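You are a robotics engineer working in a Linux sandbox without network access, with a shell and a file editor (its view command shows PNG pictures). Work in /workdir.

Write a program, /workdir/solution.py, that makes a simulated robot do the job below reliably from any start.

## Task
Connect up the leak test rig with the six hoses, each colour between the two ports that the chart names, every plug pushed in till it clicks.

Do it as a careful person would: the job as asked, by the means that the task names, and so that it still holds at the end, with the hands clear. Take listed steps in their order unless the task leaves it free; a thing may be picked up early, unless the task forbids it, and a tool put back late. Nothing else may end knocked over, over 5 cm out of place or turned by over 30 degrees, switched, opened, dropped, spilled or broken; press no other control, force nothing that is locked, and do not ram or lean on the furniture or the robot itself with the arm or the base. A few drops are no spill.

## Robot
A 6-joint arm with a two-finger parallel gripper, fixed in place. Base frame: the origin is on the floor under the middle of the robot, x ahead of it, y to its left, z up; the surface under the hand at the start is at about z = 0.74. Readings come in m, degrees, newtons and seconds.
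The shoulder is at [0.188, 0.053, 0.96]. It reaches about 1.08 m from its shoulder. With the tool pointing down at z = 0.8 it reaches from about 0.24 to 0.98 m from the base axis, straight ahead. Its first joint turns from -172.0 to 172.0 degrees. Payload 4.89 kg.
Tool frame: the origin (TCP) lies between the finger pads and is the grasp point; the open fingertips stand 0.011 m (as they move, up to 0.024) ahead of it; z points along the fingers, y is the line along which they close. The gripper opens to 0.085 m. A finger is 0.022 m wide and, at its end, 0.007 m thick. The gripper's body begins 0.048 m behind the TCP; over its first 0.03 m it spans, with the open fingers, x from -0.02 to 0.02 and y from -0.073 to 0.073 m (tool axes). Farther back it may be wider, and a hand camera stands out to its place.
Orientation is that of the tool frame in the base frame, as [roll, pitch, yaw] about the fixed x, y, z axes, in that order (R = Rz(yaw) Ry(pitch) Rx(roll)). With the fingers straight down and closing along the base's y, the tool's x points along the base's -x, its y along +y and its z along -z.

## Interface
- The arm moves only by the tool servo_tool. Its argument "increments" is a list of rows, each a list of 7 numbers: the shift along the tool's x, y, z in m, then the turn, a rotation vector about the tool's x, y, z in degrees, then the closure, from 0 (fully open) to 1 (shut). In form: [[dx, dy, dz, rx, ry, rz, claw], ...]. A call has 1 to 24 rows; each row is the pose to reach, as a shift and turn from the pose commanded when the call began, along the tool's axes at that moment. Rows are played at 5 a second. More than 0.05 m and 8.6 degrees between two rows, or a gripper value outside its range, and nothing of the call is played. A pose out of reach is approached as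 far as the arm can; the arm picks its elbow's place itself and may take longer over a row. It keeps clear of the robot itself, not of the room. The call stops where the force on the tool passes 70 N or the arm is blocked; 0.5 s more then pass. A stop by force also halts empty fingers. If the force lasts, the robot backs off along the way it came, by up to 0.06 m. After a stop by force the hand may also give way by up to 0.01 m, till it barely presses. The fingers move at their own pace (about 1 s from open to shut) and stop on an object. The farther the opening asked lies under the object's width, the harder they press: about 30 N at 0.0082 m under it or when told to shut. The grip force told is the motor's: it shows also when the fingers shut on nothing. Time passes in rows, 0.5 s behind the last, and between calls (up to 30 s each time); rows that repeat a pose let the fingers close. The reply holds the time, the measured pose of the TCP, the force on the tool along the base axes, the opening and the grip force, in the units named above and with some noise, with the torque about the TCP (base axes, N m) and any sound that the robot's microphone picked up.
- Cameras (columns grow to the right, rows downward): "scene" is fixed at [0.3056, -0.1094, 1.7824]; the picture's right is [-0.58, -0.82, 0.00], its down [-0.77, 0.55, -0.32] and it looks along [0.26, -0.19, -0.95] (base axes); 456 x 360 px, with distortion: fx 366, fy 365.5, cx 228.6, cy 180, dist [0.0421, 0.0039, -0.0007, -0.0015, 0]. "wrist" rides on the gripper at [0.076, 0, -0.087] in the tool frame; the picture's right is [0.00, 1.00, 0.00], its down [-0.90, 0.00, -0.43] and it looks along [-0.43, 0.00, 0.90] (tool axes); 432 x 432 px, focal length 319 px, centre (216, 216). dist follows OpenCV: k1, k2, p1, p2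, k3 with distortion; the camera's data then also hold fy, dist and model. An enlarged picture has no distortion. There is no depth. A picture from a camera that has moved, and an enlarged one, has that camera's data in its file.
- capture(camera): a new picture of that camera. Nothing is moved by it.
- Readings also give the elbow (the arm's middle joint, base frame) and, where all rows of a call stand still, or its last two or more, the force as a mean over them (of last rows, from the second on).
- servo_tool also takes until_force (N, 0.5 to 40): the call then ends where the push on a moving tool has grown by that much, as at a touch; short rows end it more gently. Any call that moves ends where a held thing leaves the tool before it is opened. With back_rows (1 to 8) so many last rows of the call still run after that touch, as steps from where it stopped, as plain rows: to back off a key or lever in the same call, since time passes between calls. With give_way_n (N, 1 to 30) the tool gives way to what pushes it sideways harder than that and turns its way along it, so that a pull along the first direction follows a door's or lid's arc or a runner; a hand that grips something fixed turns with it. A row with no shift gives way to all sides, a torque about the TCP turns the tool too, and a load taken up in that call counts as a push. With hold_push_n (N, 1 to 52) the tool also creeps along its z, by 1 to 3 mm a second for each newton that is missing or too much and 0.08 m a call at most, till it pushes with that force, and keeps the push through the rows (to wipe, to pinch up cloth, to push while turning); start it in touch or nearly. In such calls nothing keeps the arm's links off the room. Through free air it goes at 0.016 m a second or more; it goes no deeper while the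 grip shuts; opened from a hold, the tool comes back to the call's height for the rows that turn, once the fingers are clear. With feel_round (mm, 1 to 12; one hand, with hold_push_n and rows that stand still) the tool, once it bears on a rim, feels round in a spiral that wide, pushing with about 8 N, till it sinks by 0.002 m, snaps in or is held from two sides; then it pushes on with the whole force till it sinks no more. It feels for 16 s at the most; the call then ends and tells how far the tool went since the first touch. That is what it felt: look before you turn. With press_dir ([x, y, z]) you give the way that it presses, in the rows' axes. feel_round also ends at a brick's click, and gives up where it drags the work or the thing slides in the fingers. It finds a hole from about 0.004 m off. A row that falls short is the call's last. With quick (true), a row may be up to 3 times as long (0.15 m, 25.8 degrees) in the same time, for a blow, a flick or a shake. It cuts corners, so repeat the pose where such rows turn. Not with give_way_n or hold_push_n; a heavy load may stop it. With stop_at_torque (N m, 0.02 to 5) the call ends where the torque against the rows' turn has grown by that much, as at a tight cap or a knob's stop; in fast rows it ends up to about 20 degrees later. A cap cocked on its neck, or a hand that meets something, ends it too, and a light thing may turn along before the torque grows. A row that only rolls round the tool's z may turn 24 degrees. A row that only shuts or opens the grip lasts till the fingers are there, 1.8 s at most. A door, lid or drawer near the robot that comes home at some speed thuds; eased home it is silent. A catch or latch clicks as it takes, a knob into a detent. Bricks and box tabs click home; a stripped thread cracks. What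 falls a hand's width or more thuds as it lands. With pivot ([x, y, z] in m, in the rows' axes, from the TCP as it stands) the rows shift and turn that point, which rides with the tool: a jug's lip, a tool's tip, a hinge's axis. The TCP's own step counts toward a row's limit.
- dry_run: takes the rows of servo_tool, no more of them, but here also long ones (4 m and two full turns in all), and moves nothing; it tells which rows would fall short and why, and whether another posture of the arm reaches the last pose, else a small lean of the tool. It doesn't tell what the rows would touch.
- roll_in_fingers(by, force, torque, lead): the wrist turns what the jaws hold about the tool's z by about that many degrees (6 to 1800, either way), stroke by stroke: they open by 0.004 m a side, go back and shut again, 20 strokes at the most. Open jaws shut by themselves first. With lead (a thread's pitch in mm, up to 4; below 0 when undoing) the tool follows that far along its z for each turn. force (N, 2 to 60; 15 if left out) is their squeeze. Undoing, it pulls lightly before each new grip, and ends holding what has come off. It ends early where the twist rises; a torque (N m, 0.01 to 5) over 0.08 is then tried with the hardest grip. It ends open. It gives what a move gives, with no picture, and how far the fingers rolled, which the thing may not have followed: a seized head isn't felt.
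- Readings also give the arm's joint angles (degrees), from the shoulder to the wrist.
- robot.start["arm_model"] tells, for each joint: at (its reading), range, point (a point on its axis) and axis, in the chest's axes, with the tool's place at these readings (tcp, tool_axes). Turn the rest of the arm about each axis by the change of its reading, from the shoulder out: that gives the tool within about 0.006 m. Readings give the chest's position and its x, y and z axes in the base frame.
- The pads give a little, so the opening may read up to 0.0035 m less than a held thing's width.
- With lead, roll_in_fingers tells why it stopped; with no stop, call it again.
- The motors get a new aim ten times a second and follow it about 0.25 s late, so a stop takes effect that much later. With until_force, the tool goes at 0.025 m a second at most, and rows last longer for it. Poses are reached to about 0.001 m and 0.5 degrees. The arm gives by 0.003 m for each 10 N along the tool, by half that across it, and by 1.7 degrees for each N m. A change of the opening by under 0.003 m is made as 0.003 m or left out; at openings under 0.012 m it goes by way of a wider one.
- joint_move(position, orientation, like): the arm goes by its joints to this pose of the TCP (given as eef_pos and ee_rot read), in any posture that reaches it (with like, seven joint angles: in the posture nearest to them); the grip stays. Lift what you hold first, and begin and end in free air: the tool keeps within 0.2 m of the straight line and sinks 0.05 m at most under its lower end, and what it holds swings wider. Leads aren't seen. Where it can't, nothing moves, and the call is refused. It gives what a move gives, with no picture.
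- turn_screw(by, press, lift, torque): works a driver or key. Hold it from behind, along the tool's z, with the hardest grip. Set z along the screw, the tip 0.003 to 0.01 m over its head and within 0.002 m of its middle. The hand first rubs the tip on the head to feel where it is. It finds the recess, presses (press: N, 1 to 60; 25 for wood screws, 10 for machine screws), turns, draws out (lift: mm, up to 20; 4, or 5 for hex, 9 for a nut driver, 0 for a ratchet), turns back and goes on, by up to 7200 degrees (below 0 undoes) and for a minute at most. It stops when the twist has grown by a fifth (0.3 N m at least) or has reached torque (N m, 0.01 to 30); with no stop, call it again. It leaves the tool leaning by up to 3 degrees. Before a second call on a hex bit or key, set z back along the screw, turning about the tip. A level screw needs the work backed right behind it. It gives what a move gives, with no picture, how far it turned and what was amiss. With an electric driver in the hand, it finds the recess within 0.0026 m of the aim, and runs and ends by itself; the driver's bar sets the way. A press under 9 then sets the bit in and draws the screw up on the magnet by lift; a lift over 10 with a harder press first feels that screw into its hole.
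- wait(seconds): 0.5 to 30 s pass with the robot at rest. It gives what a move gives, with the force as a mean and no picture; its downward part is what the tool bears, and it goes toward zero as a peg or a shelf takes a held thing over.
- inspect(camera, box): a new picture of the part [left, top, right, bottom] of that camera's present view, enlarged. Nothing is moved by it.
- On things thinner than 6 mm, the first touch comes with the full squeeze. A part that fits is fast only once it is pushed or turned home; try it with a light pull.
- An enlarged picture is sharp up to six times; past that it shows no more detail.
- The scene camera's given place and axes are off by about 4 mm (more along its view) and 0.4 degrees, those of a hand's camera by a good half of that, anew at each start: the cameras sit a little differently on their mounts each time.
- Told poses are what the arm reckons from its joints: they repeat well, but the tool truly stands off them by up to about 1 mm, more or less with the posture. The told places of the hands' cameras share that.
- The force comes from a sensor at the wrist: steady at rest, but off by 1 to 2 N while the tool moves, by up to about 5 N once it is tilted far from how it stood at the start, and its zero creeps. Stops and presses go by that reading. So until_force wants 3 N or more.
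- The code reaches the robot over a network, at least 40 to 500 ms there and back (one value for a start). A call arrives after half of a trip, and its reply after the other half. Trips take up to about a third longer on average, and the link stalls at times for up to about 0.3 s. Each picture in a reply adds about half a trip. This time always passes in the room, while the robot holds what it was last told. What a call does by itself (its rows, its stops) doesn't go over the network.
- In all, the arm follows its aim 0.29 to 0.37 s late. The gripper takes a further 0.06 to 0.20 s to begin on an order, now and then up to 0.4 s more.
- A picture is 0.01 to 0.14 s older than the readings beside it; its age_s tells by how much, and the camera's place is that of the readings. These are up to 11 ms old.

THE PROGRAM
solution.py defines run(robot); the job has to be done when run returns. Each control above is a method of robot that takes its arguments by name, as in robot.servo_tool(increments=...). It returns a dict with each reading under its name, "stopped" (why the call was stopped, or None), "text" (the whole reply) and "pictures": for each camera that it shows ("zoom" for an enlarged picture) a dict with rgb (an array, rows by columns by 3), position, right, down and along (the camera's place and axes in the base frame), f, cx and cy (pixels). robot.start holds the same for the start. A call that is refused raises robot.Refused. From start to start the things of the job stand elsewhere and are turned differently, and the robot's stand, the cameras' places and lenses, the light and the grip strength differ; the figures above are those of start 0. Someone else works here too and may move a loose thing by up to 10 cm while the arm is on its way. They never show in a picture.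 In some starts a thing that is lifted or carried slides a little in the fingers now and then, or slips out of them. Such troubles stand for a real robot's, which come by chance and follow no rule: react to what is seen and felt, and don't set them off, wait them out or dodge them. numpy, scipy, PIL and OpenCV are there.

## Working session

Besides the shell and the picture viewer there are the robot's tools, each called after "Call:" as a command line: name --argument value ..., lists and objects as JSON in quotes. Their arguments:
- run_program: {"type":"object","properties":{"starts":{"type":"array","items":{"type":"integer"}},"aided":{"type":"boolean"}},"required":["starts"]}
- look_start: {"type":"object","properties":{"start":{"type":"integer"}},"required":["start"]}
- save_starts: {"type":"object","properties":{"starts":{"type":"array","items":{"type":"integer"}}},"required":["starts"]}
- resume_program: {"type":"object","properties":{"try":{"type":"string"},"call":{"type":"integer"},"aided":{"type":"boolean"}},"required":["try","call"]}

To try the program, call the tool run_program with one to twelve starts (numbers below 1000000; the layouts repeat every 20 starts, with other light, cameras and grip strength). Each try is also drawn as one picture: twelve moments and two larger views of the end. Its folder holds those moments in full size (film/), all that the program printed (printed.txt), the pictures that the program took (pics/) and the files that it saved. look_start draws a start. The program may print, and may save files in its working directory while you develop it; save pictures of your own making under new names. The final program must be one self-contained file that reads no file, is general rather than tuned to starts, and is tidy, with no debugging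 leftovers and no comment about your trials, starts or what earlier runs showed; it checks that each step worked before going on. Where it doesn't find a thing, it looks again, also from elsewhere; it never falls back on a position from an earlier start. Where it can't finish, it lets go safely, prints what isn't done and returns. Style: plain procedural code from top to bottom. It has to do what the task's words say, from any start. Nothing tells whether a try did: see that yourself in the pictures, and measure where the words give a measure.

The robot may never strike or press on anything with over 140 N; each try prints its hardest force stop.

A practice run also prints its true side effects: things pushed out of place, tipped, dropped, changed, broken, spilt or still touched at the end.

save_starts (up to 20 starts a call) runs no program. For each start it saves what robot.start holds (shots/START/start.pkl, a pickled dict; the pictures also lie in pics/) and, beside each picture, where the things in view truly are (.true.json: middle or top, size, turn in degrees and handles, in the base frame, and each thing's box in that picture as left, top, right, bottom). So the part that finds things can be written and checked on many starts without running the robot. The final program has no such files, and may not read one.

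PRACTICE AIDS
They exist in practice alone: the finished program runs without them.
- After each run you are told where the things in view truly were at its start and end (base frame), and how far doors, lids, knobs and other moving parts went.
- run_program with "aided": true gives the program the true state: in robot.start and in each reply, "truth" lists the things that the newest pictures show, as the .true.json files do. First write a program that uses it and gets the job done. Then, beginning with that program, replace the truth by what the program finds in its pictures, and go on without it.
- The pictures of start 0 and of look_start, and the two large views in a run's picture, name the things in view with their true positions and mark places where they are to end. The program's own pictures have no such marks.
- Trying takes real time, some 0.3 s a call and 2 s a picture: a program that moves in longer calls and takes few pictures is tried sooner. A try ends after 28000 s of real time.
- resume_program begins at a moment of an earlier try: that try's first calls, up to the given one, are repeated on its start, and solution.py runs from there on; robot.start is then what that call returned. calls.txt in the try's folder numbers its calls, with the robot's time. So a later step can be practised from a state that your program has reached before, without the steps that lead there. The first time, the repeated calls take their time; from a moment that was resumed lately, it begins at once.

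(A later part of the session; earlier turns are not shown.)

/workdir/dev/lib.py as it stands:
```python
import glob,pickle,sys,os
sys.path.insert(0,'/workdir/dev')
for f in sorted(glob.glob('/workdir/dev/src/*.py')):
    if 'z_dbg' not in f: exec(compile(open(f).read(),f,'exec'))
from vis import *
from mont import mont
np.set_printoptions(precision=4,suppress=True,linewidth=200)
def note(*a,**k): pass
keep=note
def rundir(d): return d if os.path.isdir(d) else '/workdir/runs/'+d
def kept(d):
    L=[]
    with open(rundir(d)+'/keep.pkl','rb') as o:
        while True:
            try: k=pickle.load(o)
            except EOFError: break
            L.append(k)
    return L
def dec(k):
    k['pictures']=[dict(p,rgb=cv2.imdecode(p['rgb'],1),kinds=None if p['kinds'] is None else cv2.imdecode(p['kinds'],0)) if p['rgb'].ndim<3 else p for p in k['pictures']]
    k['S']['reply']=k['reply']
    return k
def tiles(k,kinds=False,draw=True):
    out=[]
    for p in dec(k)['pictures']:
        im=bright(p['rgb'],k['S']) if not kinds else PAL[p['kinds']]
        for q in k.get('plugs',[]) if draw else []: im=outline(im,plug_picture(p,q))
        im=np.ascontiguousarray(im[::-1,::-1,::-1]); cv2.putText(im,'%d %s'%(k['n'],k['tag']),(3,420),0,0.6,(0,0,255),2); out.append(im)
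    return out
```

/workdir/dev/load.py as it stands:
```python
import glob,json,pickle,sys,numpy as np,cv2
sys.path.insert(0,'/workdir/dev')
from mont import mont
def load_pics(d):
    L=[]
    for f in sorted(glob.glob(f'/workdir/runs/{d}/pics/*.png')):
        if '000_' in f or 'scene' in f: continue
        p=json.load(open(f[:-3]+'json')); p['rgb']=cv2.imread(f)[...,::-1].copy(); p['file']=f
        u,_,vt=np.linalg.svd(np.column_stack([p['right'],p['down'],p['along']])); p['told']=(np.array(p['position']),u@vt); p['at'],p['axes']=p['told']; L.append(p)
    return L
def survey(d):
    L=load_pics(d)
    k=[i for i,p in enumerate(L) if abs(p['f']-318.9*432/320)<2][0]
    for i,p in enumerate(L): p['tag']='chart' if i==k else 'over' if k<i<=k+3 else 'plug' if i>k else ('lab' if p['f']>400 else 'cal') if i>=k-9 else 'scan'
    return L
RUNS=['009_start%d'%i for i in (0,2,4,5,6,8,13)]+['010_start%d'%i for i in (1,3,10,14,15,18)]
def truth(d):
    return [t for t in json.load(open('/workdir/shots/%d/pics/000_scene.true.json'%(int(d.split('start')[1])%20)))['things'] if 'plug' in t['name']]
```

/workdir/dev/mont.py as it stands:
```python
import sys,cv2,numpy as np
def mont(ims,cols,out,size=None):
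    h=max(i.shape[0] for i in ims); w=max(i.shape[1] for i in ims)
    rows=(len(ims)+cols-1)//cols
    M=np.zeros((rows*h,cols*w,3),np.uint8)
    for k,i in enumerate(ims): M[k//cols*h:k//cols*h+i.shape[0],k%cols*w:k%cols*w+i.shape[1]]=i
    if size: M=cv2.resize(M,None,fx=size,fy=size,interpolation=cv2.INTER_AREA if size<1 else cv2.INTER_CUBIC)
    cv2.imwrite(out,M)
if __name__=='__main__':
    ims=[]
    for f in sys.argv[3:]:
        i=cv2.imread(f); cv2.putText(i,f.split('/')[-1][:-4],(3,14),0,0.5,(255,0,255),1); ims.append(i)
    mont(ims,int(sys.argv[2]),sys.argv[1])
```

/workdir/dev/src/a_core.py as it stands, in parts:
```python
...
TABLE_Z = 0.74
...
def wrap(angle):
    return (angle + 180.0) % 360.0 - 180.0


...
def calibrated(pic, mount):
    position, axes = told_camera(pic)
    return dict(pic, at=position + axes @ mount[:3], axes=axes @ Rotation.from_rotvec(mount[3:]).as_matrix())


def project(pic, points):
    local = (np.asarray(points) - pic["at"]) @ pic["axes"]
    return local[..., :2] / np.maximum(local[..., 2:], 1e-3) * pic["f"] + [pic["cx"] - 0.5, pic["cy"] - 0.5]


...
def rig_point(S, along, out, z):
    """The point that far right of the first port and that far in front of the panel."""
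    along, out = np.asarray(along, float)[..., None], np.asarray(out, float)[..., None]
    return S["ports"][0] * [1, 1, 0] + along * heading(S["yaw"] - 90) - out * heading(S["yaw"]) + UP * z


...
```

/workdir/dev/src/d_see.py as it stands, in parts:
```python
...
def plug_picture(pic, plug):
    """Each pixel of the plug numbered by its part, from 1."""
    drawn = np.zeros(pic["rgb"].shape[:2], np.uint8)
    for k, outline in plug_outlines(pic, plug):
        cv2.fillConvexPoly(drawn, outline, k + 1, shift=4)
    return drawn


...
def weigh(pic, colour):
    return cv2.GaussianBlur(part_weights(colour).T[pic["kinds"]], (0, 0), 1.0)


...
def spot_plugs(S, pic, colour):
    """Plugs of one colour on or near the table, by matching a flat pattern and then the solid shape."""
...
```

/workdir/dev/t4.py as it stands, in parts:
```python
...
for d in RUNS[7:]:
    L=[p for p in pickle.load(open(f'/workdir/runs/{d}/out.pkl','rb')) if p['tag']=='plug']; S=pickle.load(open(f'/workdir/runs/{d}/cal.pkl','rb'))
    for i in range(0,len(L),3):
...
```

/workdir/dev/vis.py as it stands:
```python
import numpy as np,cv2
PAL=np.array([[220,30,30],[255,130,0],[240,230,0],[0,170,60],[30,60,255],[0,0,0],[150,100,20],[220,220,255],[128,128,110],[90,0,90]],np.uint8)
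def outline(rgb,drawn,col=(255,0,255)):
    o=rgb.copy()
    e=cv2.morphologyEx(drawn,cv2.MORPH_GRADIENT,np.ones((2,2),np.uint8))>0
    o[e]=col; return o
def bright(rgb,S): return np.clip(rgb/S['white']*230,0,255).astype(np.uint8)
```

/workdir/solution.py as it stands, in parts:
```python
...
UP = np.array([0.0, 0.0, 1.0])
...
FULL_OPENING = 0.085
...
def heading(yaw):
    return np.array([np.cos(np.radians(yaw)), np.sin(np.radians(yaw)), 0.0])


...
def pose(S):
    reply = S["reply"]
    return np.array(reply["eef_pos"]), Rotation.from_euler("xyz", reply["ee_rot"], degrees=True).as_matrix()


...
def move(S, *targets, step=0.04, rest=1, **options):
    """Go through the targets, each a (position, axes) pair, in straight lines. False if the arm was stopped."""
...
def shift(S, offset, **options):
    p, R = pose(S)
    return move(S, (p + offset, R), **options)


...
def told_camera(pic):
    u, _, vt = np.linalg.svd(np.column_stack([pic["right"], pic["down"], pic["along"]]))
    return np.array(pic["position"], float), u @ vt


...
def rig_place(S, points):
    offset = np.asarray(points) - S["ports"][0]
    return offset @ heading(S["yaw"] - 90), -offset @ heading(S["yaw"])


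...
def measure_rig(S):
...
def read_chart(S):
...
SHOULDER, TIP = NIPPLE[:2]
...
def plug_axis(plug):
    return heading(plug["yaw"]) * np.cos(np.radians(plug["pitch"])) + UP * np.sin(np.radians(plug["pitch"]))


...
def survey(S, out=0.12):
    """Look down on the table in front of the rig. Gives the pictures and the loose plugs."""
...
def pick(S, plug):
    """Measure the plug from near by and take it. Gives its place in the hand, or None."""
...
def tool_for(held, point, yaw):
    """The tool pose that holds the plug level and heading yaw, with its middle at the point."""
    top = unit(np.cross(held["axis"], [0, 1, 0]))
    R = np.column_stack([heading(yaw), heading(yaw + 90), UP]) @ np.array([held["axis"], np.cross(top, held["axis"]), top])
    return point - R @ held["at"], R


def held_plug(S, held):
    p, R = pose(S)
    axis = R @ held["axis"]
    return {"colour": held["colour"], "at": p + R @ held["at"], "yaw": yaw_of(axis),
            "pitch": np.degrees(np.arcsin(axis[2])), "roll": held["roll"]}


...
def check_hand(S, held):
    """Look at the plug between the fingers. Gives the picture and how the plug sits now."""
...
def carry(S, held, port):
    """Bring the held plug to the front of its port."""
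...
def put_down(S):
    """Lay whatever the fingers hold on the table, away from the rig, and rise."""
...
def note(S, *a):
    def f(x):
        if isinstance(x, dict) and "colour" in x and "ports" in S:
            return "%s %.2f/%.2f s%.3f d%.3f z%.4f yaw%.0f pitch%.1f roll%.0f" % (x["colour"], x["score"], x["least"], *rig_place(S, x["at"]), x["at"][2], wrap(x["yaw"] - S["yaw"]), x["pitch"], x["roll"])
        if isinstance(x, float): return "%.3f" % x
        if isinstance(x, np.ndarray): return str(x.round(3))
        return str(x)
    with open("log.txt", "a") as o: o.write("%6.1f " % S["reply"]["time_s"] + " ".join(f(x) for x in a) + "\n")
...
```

View /workdir/pics/a.png

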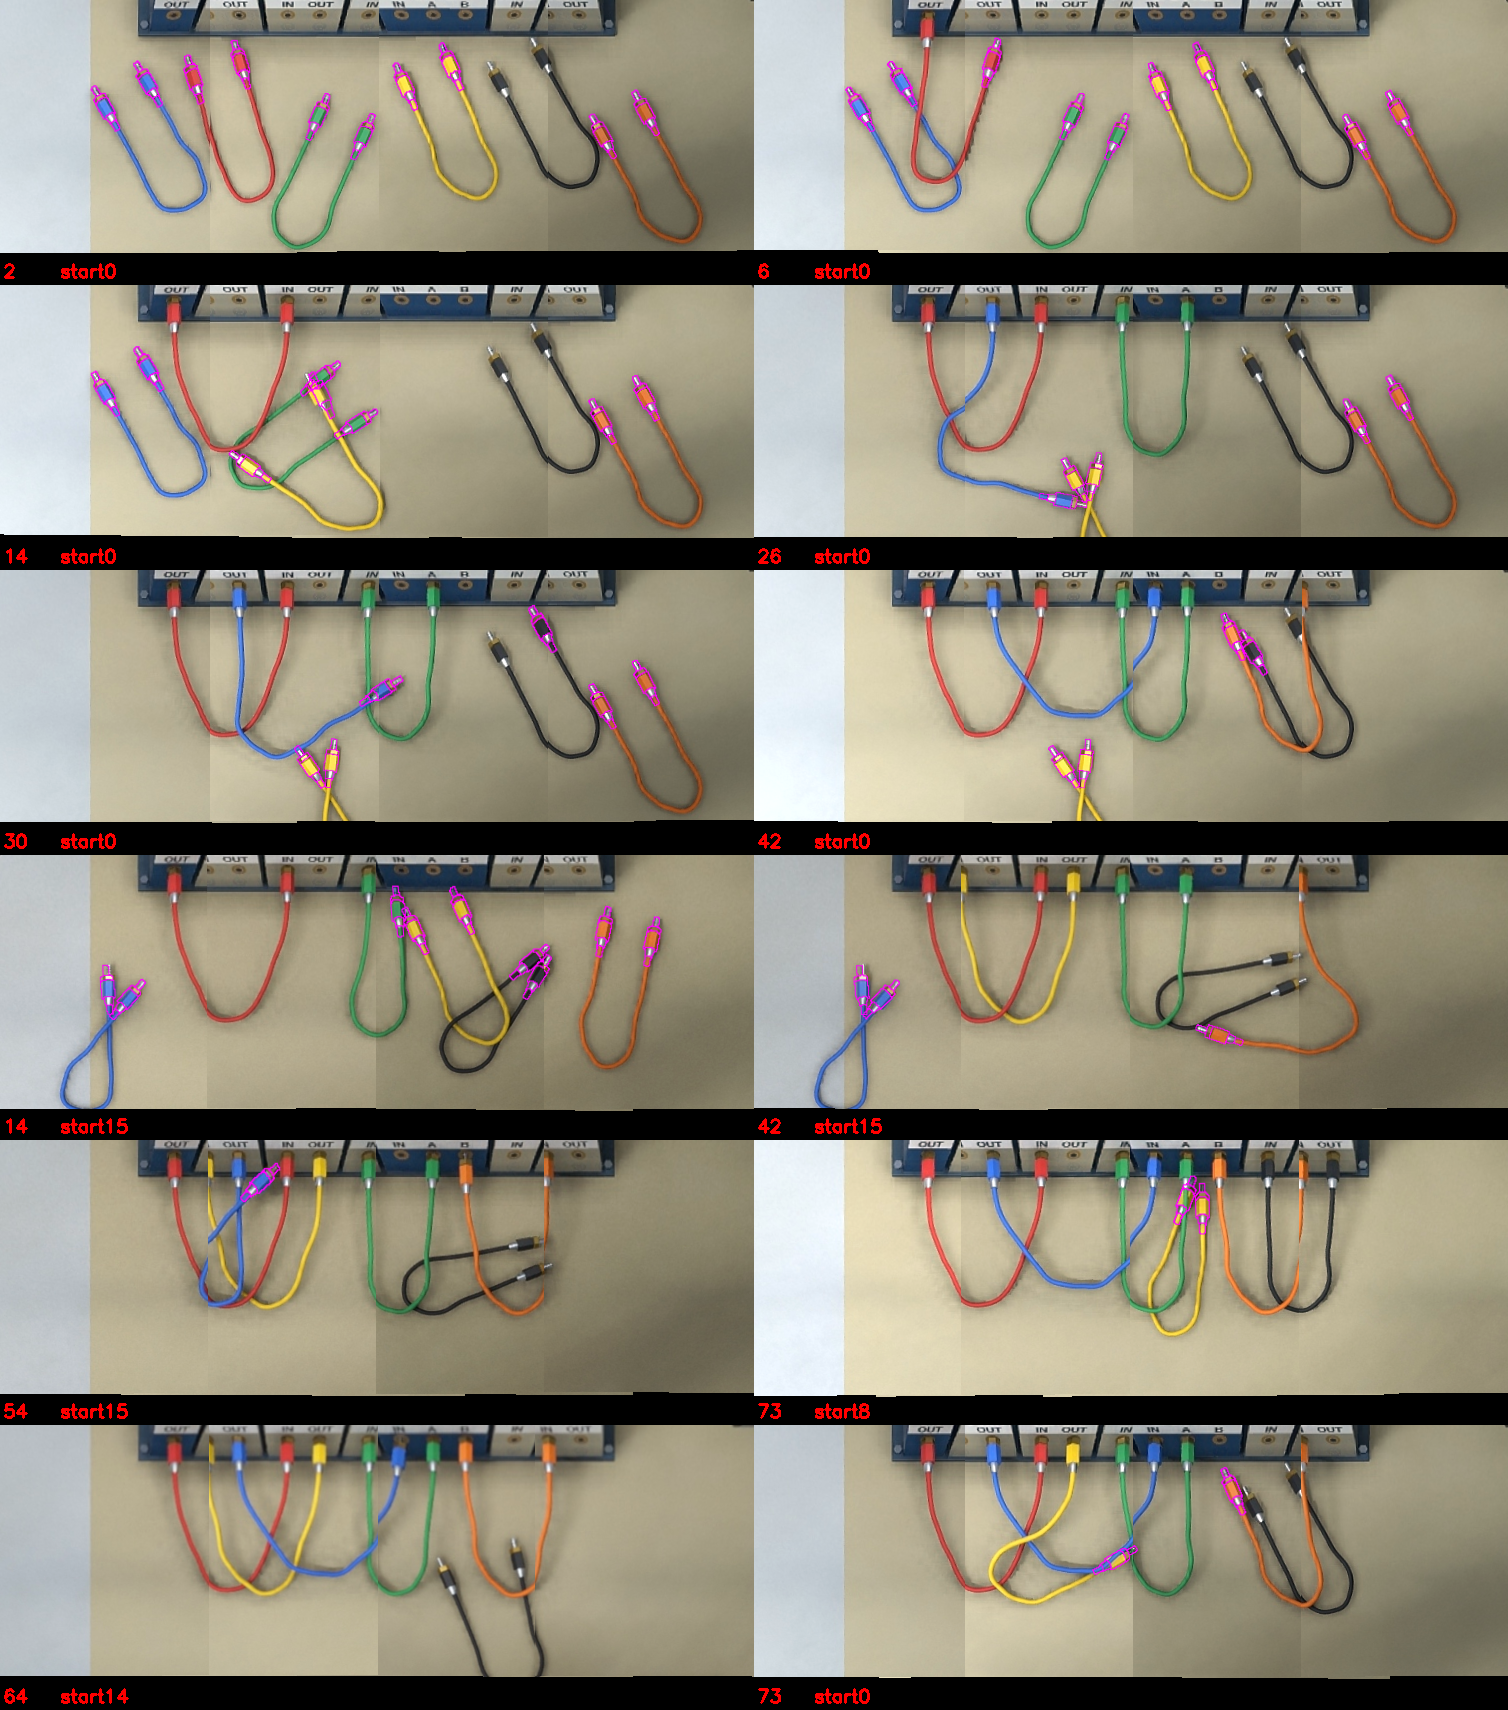

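```bash
cd /workdir/dev; python3 sm.py 012_start14 | grep "blue 6"; cat > build.py <<'E'
import glob,sys
final='final' in sys.argv
t=''
for f in sorted(glob.glob('/workdir/dev/src/*.py')):
    if final and 'z_dbg' in f: continue
    t+=''.join(l for l in open(f) if not(final and l.rstrip().endswith('#dbg')))
for a in sys.argv[1:]:
    if a.endswith('.py'): t+='\n\n'+open(a).read()
open('/workdir/solution.py','w').write(t); compile(t,'s','exec'); print(len(t.splitlines()),'lines')
E
cat > x1.py <<'E'
def run(robot):
    camera = robot.start["pictures"]["wrist"]
    S = {"robot": robot, "reply": robot.start, "opening": FULL_OPENING, "mount": np.zeros(6), "seated": {}, "failures": {}}
    (p, R), (position, axes) = pose(S), told_camera(camera)
    S["camera"] = dict(camera, at=R.T @ (position - p), axes=R.T @ axes)
    measure_rig(S); S["chart"] = read_chart(S)
    pictures, plugs = survey(S)
    plug=[q for q in plugs if q["colour"]=="red"]; plug=min(plug,key=lambda q:rig_place(S,q["at"])[0]); port=0
    held=pick(S,plug); carry(S,held,port)
    ahead,hole=heading(S["yaw"]),S["ports"][port]; F=np.column_stack([ahead,heading(S["yaw"]+90),UP])
    def rel():
        q=held_plug(S,held); return (q["at"]+plug_axis(q)*TIP-hole)@F*1000
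    def trial(dy,dz,pitch=0,yaw=0):
        p,R=tool_for(held,hole-ahead*TIP,S["yaw"])
        Q=Rotation.from_rotvec(UP*yaw-heading(S["yaw"]+90)*pitch,degrees=True).as_matrix(); p,R=hole+Q@(p-hole)+F@[0,dy/1000,dz/1000],Q@R
        move(S,(p-ahead*0.02,R)); move(S,(p-ahead*0.02,R),rest=2)
        if (dy,dz,pitch,yaw)==(0,0,0,0): check_hand(S,held)
        move(S,(p-ahead*0.003,R),rest=2); move(S,(p-ahead*0.003,R),rest=2); f0=np.array(S["reply"]["wrist_force"]); out=[]; 
        for k in range(15):
            shift(S,ahead*0.002,rest=2); f=(np.array(S["reply"]["wrist_force"])-f0)@F
            out.append("%.1f:%.0f%s"%(rel()[0],-f[0],"S" if "snap" in str(S["reply"].get("heard")) else ""))
            if -f[0]>26: break
        note(S,"TRIAL",(dy,dz,pitch,yaw)," ".join(out),"| at",rel()[1:].round(1),f[1:].round(1))
        out=[]
        for k in range(3): shift(S,ahead*0.00046*((np.array(S["reply"]["wrist_force"])-f0)@ahead),rest=2)
        for k in range(12):
            shift(S,-ahead*0.002,rest=2); f=(np.array(S["reply"]["wrist_force"])-f0)@F
            out.append("%.1f:%.0f%s"%(rel()[0],-f[0],"P" if "pop" in str(S["reply"].get("heard")) else ""))
            if rel()[0]<-1: break
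        note(S,"TRIAL   out"," ".join(out))
    for t in [(0,0),(0,-1),(0,-2),(0,1),(0,2),(1,-.5),(-1,-.5),(2,-.5),(-2,-.5),(0,0),(0,-.5,5),(0,-.5,-5),(0,-.5,10),(0,-.5,0,6),(0,0)]: trial(*t)
    put_down(S)
E
python3 build.py x1.py
```

```text
#42 blue 6: 0.79/0.68 s0.233 d0.105 z0.7485 yaw-53 pitch-1.0 roll18 c0.000 c0.000 | h0.83(3.9,0.3,-2.4,p2) t3.0 f11.1 p12.2 pull4.3
796 lines
```

Call:
run_program --starts '[0]'

```text
start 0: the program ran to its end; ended at 604 s after 383 calls; force stops 0; side effects: none; picture: runs/013_start0/film.png
truly, at the start (base frame, m): red hose middle [0.57, -0.072, 0.744]; red hose plug middle [0.662, -0.011, 0.747], turned -73.0 degrees; red hose plug middle [0.681, -0.072, 0.747], turned -73.0 degrees; yellow hose middle [0.568, -0.357, 0.744]; yellow hose plug middle [0.653, -0.286, 0.747], turned -67.0 degrees; yellow hose plug middle [0.678, -0.344, 0.747], turned -67.0 degrees; blue hose middle [0.549, 0.024, 0.744]; blue hose plug middle [0.624, 0.105, 0.747], turned -60.0 degrees; blue hose plug middle [0.656, 0.05, 0.747], turned -60.0 degrees; green hose middle [0.504, -0.162, 0.744]; green hose plug middle [0.613, -0.176, 0.747], turned -114.0 degrees; green hose plug middle [0.587, -0.234, 0.747], turned -114.0 degrees; orange hose middle [0.51, -0.62, 0.744]; orange hose plug middle [0.587, -0.541, 0.747], turned -61.0 degrees; orange hose plug middle [0.617, -0.597, 0.747], turned -61.0 degrees; black hose middle [0.58, -0.486, 0.744]
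truly, at the end (base frame, m): red hose middle [0.525, -0.021, 0.746]; red hose plug middle [0.625, 0.022, 0.748], turned -85.0 degrees; red hose plug middle [0.636, -0.045, 0.747], turned -87.0 degrees; yellow hose middle [0.568, -0.357, 0.744]; yellow hose plug middle [0.653, -0.286, 0.747], turned -67.0 degrees; yellow hose plug middle [0.678, -0.344, 0.747], turned -67.0 degrees; blue hose middle [0.55, 0.027, 0.744]; blue hose plug middle [0.624, 0.105, 0.747], turned -60.0 degrees; blue hose plug middle [0.654, 0.061, 0.747], turned -56.0 degrees; green hose middle [0.504, -0.162, 0.744]; green hose plug middle [0.613, -0.176, 0.747], turned -114.0 degrees; green hose plug middle [0.587, -0.234, 0.747], turned -114.0 degrees; orange hose middle [0.51, -0.62, 0.744]; orange hose plug middle [0.587, -0.541, 0.747], turned -61.0 degrees; orange hose plug middle [0.617, -0.597, 0.747], turned -61.0 degrees; black hose middle [0.58, -0.486, 0.744]
```

```bash
cd /workdir; d=$(ls -d runs/* | tail -1); grep -E "TRIAL|hand |above" $d/log.txt | grep -v keep | cut -c8-200
```

```text
above red 0.88/0.88 s0.031 d0.062 z0.7462 yaw17 pitch0.0 roll0
hand 0.86 [ 2.938  0.315 -2.236] 1.000 0.000 0.000
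TRIAL (0, 0, 0, 0) -1.1:0 0.9:1 1.9:4 3.7:4 5.1:7 7.4:5 8.1:9 8.6:12 9.5:16 13.8:11S 13.8:15 13.8:23 13.9:26 | at [ 0.2 -2.6] [-0.2  0.9]
TRIAL   out 13.4:-5 12.1:-8 11.1:-10 6.5:-3 3.2:2P 1.9:0 -0.4:-0 -1.6:-0
TRIAL (0, -1, 0, 0) -1.6:-0 0.7:-0 2.4:0 3.9:4 4.8:7 7.6:5 8.3:8 8.9:12 9.8:16 13.7:9S 13.8:15 13.8:20 14.2:25 14.4:29 | at [ 0.4 -2.7] [-0.   3.4]
TRIAL   out 14.3:-9 13.1:-9 11.1:-8 7.5:-3 3.9:2P 2.6:0 0.2:-0 -1.5:-0
TRIAL (0, -2, 0, 0) -1.3:0 0.9:0 2.3:0 3.4:4 5.3:6 7.9:4 8.4:7 9.1:12 10.1:14 10.5:18 14.4:15S 14.4:19 14.4:26 14.6:29 | at [ 0.4 -2.9] [0.5 5.1]
TRIAL   out 13.6:-9 12.5:-9 7.8:-2 4.1:3P 3.1:1 1.8:-1 -0.7:-0 -2.2:-1
TRIAL (0, 1, 0, 0) -1.0:0 1.4:0 1.7:5 1.7:12 1.7:16 1.7:24 1.8:28 | at [-0.1  0.4] [-0.6  4.6]
TRIAL   out -3.1:-1
TRIAL (0, 2, 0, 0) -0.9:1 1.4:0 1.8:3 1.8:12 1.8:16 1.8:24 1.8:28 | at [0.5 1.5] [-1.3  5.4]
TRIAL   out -3.5:-0
TRIAL (1, -0.5, 0, 0) -1.2:-0 1.0:-0 2.6:2 2.9:5 4.9:5 6.0:7 8.3:6 8.9:9 9.7:13 10.6:17 14.6:11S 14.7:15 14.7:22 14.7:26 15.1:35 | at [ 0.3 -3.3] [-2.2  4.5]
TRIAL   out 13.1:-7 12.6:-9 8.0:-2 4.5:2P 3.4:-1 1.0:-1 -0.6:-0 -2.7:-0
TRIAL (-1, -0.5, 0, 0) -1.2:0 1.1:-0 1.8:2 1.9:9 1.8:16 1.8:23 1.8:28 | at [-1.2 -1.1] [-0.7  4.5]
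TRIAL   out -3.2:-1
TRIAL (2, -0.5, 0, 0) -1.0:-0 1.4:0 1.8:3 1.8:12 1.9:16 1.9:23 1.8:28 | at [ 2.4 -0.9] [-0.   4.1]
TRIAL   out -4.0:0
TRIAL (-2, -0.5, 0, 0) -0.7:0 0.9:-0 2.1:3 2.1:9 2.1:16 2.1:23 2.1:28 | at [-2.  -0.6] [-0.9  4.9]
TRIAL   out -2.8:-1
hand 0.85 [ 2.953  0.335 -2.88 ] 4.000 0.000 0.000
TRIAL (0, 0, 0, 0) -1.4:-1 0.9:-1 2.2:3 2.3:6 2.2:15 2.3:20 2.2:27 | at [-0.6 -1.3] [-0.9  5. ]
TRIAL   out -2.4:-1
TRIAL (0, -0.5, 5, 0) -0.8:0 0.9:0 2.9:2 3.2:6 5.3:6 6.2:8 7.6:10 8.1:16 8.4:21 8.6:24 8.8:32 | at [ 0.3 -3. ] [0.1 1.1]
TRIAL   out 8.2:-5 3.8:1 2.3:-0 0.9:-1 -1.2:0
TRIAL (0, -0.5, -5, 0) -0.8:-1 0.9:-0 2.2:2 2.6:6 5.0:6 5.7:10 7.7:8 7.7:13 7.8:21 8.5:26 | at [ 0.4 -3. ] [-1.4  0.6]
TRIAL   out 8.1:-4 7.0:-8 2.6:1 0.4:-0 -1.2:-1
TRIAL (0, -0.5, 10, 0) -1.8:0 0.4:1 2.5:1 4.2:3 4.9:6 5.5:10 6.2:15 7.0:17 7.4:22 7.8:26 8.2:33 | at [ 0.4 -0.9] [-0.5  5. ]
TRIAL   out 7.7:-7 2.3:0 1.0:0 -1.0:0 -3.2:0
TRIAL (0, -0.5, 0, 6) -1.3:1 0.6:0 2.3:2 4.3:2 4.6:6 5.6:10 7.7:10 8.3:14 8.3:23 8.3:26 | at [ 1.1 -0.6] [1.4 3.6]
TRIAL   out 6.8:-5 2.6:2 0.7:0 -0.6:0 -2.8:-0
hand 0.85 [ 2.19   0.573 -2.242] -1.000 0.000 4.000
TRIAL (0, 0, 0, 0) -1.2:-0 0.3:0 2.8:0 4.2:3 5.2:5 6.2:8 8.4:7 8.6:14 9.1:17 9.5:22 9.7:26 | at [ 0.7 -0.8] [1.2 3.9]
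TRIAL   out 6.5:-3 3.3:-0 1.2:0 -0.7:-0 -2.8:-0
```

```bash
cd /workdir/dev; cat > x2.py <<'E'
def run(robot):
    camera = robot.start["pictures"]["wrist"]
    S = {"robot": robot, "reply": robot.start, "opening": FULL_OPENING, "mount": np.zeros(6), "seated": {}, "failures": {}}
    (p, R), (position, axes) = pose(S), told_camera(camera)
    S["camera"] = dict(camera, at=R.T @ (position - p), axes=R.T @ axes)
    measure_rig(S); S["chart"] = read_chart(S)
    pictures, plugs = survey(S)
    plug=[q for q in plugs if q["colour"]=="blue"]; plug=min(plug,key=lambda q:rig_place(S,q["at"])[0])
    held=pick(S,plug); s0=-0.3
    def spot(a,o,h): return tool_for(held, rig_point(S, s0+a, o, TABLE_Z + h), S["yaw"])
    def where():
        T=[t for t in robot.capture(camera="scene").get("truth",[])+robot.capture(camera="wrist").get("truth",[]) if t["name"]=="blue hose plug"]
        me=held_plug(S,held)["at"]; T=[t for t in T if np.linalg.norm(t["centre"]-me)>0.014]
        if not T: return "(?)"
        t=T[0]; a,o=rig_place(S,np.array(t["centre"])); return "(%.3f,%.3f,h%.3f y%d t%d)"%(a-s0,o,t["centre"][2]-TABLE_Z,wrap(t["yaw"]+90-S["yaw"]),t.get("tilt",0))
    p,R=pose(S); move(S,(p+UP*0.3,R))
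    end=[(0,0.07,0.09),(0,0.02,0.04)]
    for way in ([(0,0.18,0.32),(0,0.18,0.28),(0,0.18,0.24),(0,0.18,0.2),(0,0.18,0.1)],[(0,0.1,0.32),(0,0.1,0.1)],[(0.1,0.2,0.32),(0.1,0.2,0.1)],[(-0.1,0.2,0.32),(-0.1,0.2,0.1)],[(0,0.28,0.32),(0,0.28,0.1)],
                [(0.12,0.15,0.32),(0.12,0.15,0.26)],[(-0.18,0.15,0.32),(-0.18,0.15,0.26)],[(0,0.15,0.32),(0,0.15,0.26)],[(0.06,0.08,0.32),(0.06,0.08,0.26),(0,0.16,0.1)],[(-0.15,0.1,0.32),(-0.15,0.1,0.26),(0,0.18,0.1)],[(0,0.18,0.32),(0,0.18,0.1)]):
        out=[]
        for w in way+end:
            move(S,spot(*w),step=0.015,rest=2); out.append(where())
        note(S,"TRIAL",way," ".join(out[:len(way)]+out[-1:]))
        move(S,spot(0,0.1,0.32))
    move(S,spot(0,0.18,0.32),spot(0,0.18,0.05)); out=[where()]
    for w in [(0,0.25,0.05),(0,0.15,0.08),(0,0.07,0.08),(0.05,0.07,0.08),(0.1,0.07,0.08),(0,0.07,0.08),(-0.05,0.07,0.08),(-0.1,0.07,0.08),(-0.1,0.02,0.04)]:
        move(S,spot(*w),step=0.01,rest=2); out.append(str(w)+where())
    note(S,"TRIAL low"," ".join(out))
    put_down(S)
E
python3 build.py x2.py
```

```text
793 lines
```

Call:
run_program --starts '[0]' --aided true

```text
start 0: the program ran to its end; ended at 360 s after 248 calls; force stops 0; side effects: none; picture: runs/014_start0/film.png
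truly, at the start (base frame, m): red hose middle [0.57, -0.072, 0.744]; red hose plug middle [0.662, -0.011, 0.747], turned -73.0 degrees; red hose plug middle [0.681, -0.072, 0.747], turned -73.0 degrees; yellow hose middle [0.568, -0.357, 0.744]; yellow hose plug middle [0.653, -0.286, 0.747], turned -67.0 degrees; yellow hose plug middle [0.678, -0.344, 0.747], turned -67.0 degrees; blue hose middle [0.549, 0.024, 0.744]; blue hose plug middle [0.624, 0.105, 0.747], turned -60.0 degrees; blue hose plug middle [0.656, 0.05, 0.747], turned -60.0 degrees; green hose middle [0.504, -0.162, 0.744]; green hose plug middle [0.613, -0.176, 0.747], turned -114.0 degrees; green hose plug middle [0.587, -0.234, 0.747], turned -114.0 degrees; orange hose middle [0.51, -0.62, 0.744]; orange hose plug middle [0.587, -0.541, 0.747], turned -61.0 degrees; orange hose plug middle [0.617, -0.597, 0.747], turned -61.0 degrees; black hose middle [0.58, -0.486, 0.744]
truly, at the end (base frame, m): red hose middle [0.57, -0.072, 0.744]; red hose plug middle [0.662, -0.011, 0.747], turned -73.0 degrees; red hose plug middle [0.681, -0.072, 0.747], turned -73.0 degrees; yellow hose middle [0.568, -0.357, 0.744]; yellow hose plug middle [0.653, -0.286, 0.747], turned -67.0 degrees; yellow hose plug middle [0.678, -0.344, 0.747], turned -67.0 degrees; blue hose middle [0.516, 0.374, 0.744]; blue hose plug middle [0.625, 0.419, 0.747], turned -88.0 degrees; blue hose plug middle [0.608, 0.292, 0.747], turned -116.0 degrees; green hose middle [0.504, -0.162, 0.744]; green hose plug middle [0.613, -0.176, 0.747], turned -114.0 degrees; green hose plug middle [0.587, -0.234, 0.747], turned -114.0 degrees; orange hose middle [0.51, -0.62, 0.744]; orange hose plug middle [0.587, -0.541, 0.747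], turned -61.0 degrees; orange hose plug middle [0.617, -0.597, 0.747], turned -61.0 degrees; black hose middle [0.58, -0.486, 0.744]
```

```bash
cd /workdir; d=$(ls -d runs/* | tail -1); grep -E "TRIAL" $d/log.txt | cut -c14-500
```

```text
[(0, 0.18, 0.32), (0, 0.18, 0.28), (0, 0.18, 0.24), (0, 0.18, 0.2), (0, 0.18, 0.1)] (0.064,0.262,h0.067 y-100 t24) (0.048,0.275,h0.025 y-106 t21) (0.048,0.277,h0.024 y-83 t27) (0.069,0.255,h0.020 y-64 t43) (0.087,0.174,h0.008 y-16 t90) (0.131,0.092,h0.008 y-44 t90)
[(0, 0.1, 0.32), (0, 0.1, 0.1)] (0.054,0.205,h0.061 y-111 t19) (0.098,0.099,h0.008 y-20 t89) (0.112,0.059,h0.008 y-28 t90)
[(0.1, 0.2, 0.32), (0.1, 0.2, 0.1)] (0.143,0.297,h0.058 y-110 t17) (0.195,0.216,h0.009 y-25 t84) (0.157,0.164,h0.007 y-75 t90)
[(-0.1, 0.2, 0.32), (-0.1, 0.2, 0.1)] (-0.056,0.287,h0.059 y-106 t19) (-0.007,0.218,h0.009 y-24 t83) (0.085,0.037,h0.008 y-12 t90)
[(0, 0.28, 0.32), (0, 0.28, 0.1)] (0.054,0.370,h0.062 y-105 t20) (0.095,0.296,h0.009 y-25 t84) (0.150,0.165,h0.007 y-74 t90)
[(0.12, 0.15, 0.32), (0.12, 0.15, 0.26)] (0.173,0.253,h0.060 y-110 t18) (0.170,0.245,h0.024 y-92 t23) (0.166,0.179,h0.007 y-81 t90)
[(-0.18, 0.15, 0.32), (-0.18, 0.15, 0.26)] (-0.131,0.242,h0.060 y-105 t19) (-0.130,0.244,h0.024 y-92 t23) (0.034,0.018,h0.008 y12 t90)
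[(0, 0.15, 0.32), (0, 0.15, 0.26)] (0.045,0.253,h0.057 y-110 t16) (0.050,0.244,h0.024 y-93 t23) (0.128,0.084,h0.007 y-41 t90)
[(0.06, 0.08, 0.32), (0.06, 0.08, 0.26), (0, 0.16, 0.1)] (0.106,0.180,h0.057 y-110 t17) (0.109,0.174,h0.024 y-93 t23) (0.108,0.178,h0.009 y-28 t85) (0.139,0.102,h0.007 y-49 t90)
[(-0.15, 0.1, 0.32), (-0.15, 0.1, 0.26), (0, 0.18, 0.1)] (-0.108,0.189,h0.057 y-108 t19) (-0.101,0.193,h0.024 y-91 t23) (-0.013,0.173,h0.009 y25 t85) (0.057,0.023,h0.008 y1 t90)
[(0, 0.18, 0.32), (0, 0.18, 0.1)] (0.045,0.270,h0.057 y-108 t19) (0.093,0.197,h0.009 y-24 t84) (0.136,0.097,h0.007 y-47 t90)
low (0.112,0.210,h0.008 y-30 t90) (0, 0.25, 0.05)(0.089,0.237,h0.008 y-7 t90) (0, 0.15, 0.08)(0.117,0.192,h0.008 y-34 t90) (0, 0.07, 0.08)(0.138,0.156,h0.008 y-55 t90) (0.05, 0.07, 0.08)(0.171,0.110,h0.008 y-35 t90) (0.1, 0.07, 0.08)(0.191,0.080,h0.008 y-16 t90) (0, 0.07, 0.08)(0.142,0.099,h0.008 y-37 t90) (-0.05, 0.07, 0.08)(0.095,0.108,h0.008 y-41 t90) (-0.1, 0.07, 0.08)(0.048,0.113,h0.008 y-43 t90) (-0.1, 0.02, 0.04)(0.045,0.107,h0.007 y-52 t90)
```

```bash
cd /workdir/dev; cat > t6.py <<'E'
from lib import *
def parts(pic,q):
    d=plug_picture(pic,q); e=weigh(pic,q['colour'])
    return np.array([e[...,k][d==k+1].mean() if (d==k+1).any() else 0 for k in range(5)])
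ims=[]
for d,n in (('012_start0',2),('012_start14',64),('012_start15',42),('012_start8',2)):
    k=dec([k for k in kept(d) if k['n']==n][0]); S=k['S']; print(d)
    for i,p in enumerate(k['pictures'][2:]):
        for q in spot_plugs(S,p,'black'):
            print('  ',i,'%.2f (%.3f,%.3f,%d)'%(q['score'],*rig_place(S,q['at']),q['yaw']),parts(p,q).round(1))
    ims+=[tiles(k,draw=False)[3],tiles(k,True,False)[3]]
mont(ims,4,'/workdir/pics/a.png',0.8)
E
python3 t6.py
```

```text
012_start0
   0 0.62 (0.429,0.067,27) [0.6 0.7 0.7 0.2 0.2]
   0 0.27 (0.448,0.090,-135) [0.9 0.6 0.1 0.  0. ]
   1 0.63 (-0.217,-0.422,3) [0.2 0.3 1.  0.  0. ]
   1 0.66 (-0.206,-0.420,7) [ 0.1  0.3  1.  -1.   0. ]
   1 0.62 (-0.196,-0.418,0) [-0.1  0.3  1.  -1.   0. ]
   1 0.64 (-0.180,-0.423,-2) [0.4 0.3 1.  0.  0. ]
012_start14
   0 0.54 (0.453,0.137,13) [0.3 0.7 0.5 0.5 0.1]
   0 0.58 (0.361,0.161,26) [ 0.6  0.7  0.5  0.4 -0. ]
   1 0.47 (0.606,-0.433,94) [ 1.   0.3  0.7 -0.3  0. ]
   1 0.48 (0.844,-0.430,2) [0.2 0.2 0.8 0.  0. ]
   1 0.56 (0.670,-0.426,102) [ 1.   0.3  0.9 -0.9  0.3]
   1 0.55 (0.632,-0.426,-101) [ 0.9  0.3  0.9 -0.9  0.3]
012_start15
   0 0.11 (-0.074,0.152,173) [ 0.3 -0.2  0.2 -0.3  0.3]
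   1 0.64 (-0.163,-0.425,75) [ 1.   0.3  0.9 -1.   0.3]
   1 0.59 (-0.153,-0.424,-78) [ 1.   0.3  0.9 -1.   0.3]
   1 0.59 (-0.136,-0.425,-70) [ 0.9  0.3  0.9 -1.   0.3]
   1 0.57 (-0.126,-0.424,-78) [ 1.   0.3  0.9 -0.9  0.3]
012_start8
   0 0.61 (0.494,0.043,15) [0.4 0.6 0.6 0.2 0.3]
   0 0.61 (0.432,0.061,15) [0.4 0.6 0.6 0.4 0.2]
   1 0.69 (0.494,0.043,17) [0.6 0.7 0.6 0.4 0.2]
   1 0.74 (0.432,0.061,19) [0.9 0.7 0.7 0.2 0.2]
   1 0.23 (0.586,-0.275,68) [-0.1  0.8  0.2 -0.   0. ]
   1 0.23 (0.595,-0.273,-105) [ 0.   0.4  0.1 -0.4  1. ]
```

View /workdir/pics/a.png

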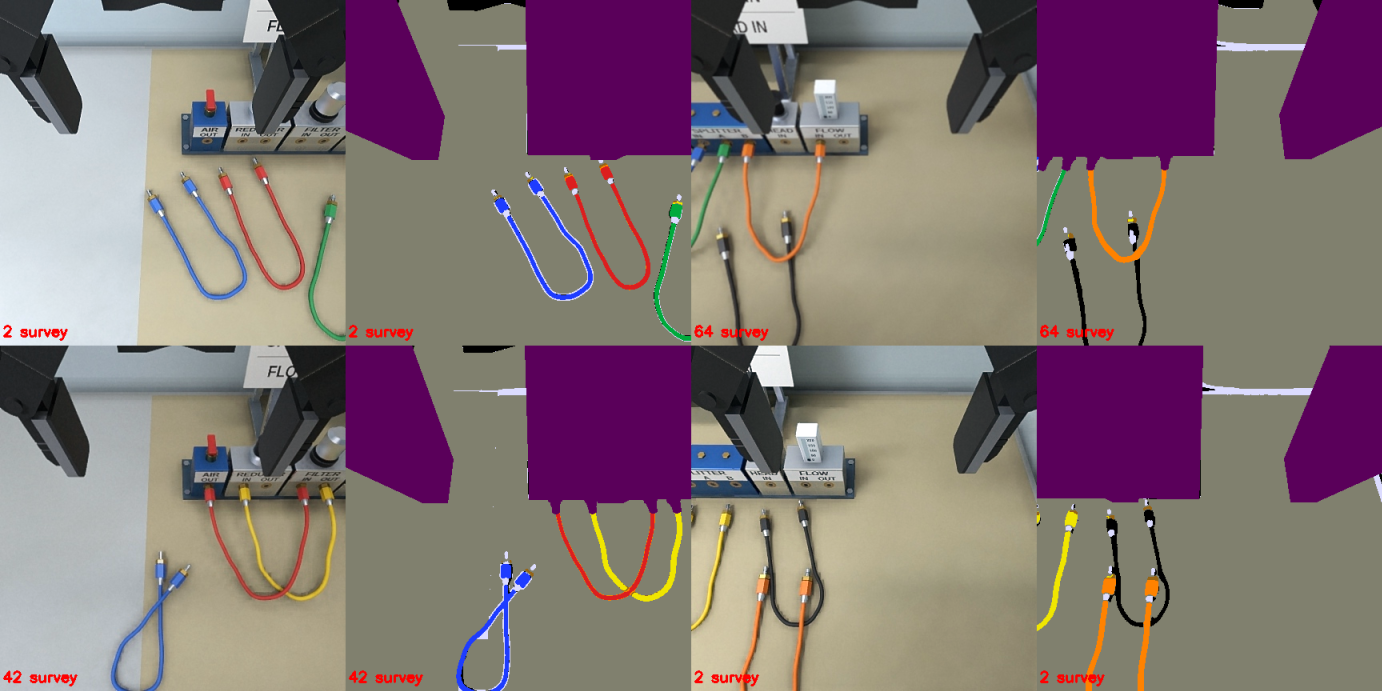

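```bash
cd /workdir/dev; cat > t7.py <<'E'
from lib import *
import load
ims=[]
for d in load.RUNS[:12]:
    S=pickle.load(open(f'/workdir/runs/{d}/cal.pkl','rb')); n=int(d.split('start')[1])
    p=calibrated(pickle.load(open(f'/workdir/shots/{n}/start.pkl','rb'))['pictures']['scene'],np.zeros(6))
    A,O=np.meshgrid(np.arange(-0.6,1.1,0.004),np.arange(-0.35,0.75,0.004)); im=cv2.remap(p['rgb'],project(p,rig_point(S,A,O,0.74)).astype(np.float32),None,cv2.INTER_LINEAR)[...,::-1].copy()
    for o in (0,0.3,0.4,0.5): cv2.line(im,(0,int((o+.35)/.004)),(425,int((o+.35)/.004)),(255,0,255),1)
    for a in (-0.2,0.75): cv2.line(im,(int((a+.6)/.004),0),(int((a+.6)/.004),300),(255,0,255),1)
    cv2.putText(im,'%d face %.2f yaw %d'%(n,S['ports'][0]@heading(S['yaw']),round(S['yaw'])),(3,14),0,0.5,(0,0,255),1); ims.append(im)
mont(ims,4,'/workdir/pics/a.png',0.8)
E
python3 t7.py
```

```text
(no output)
```

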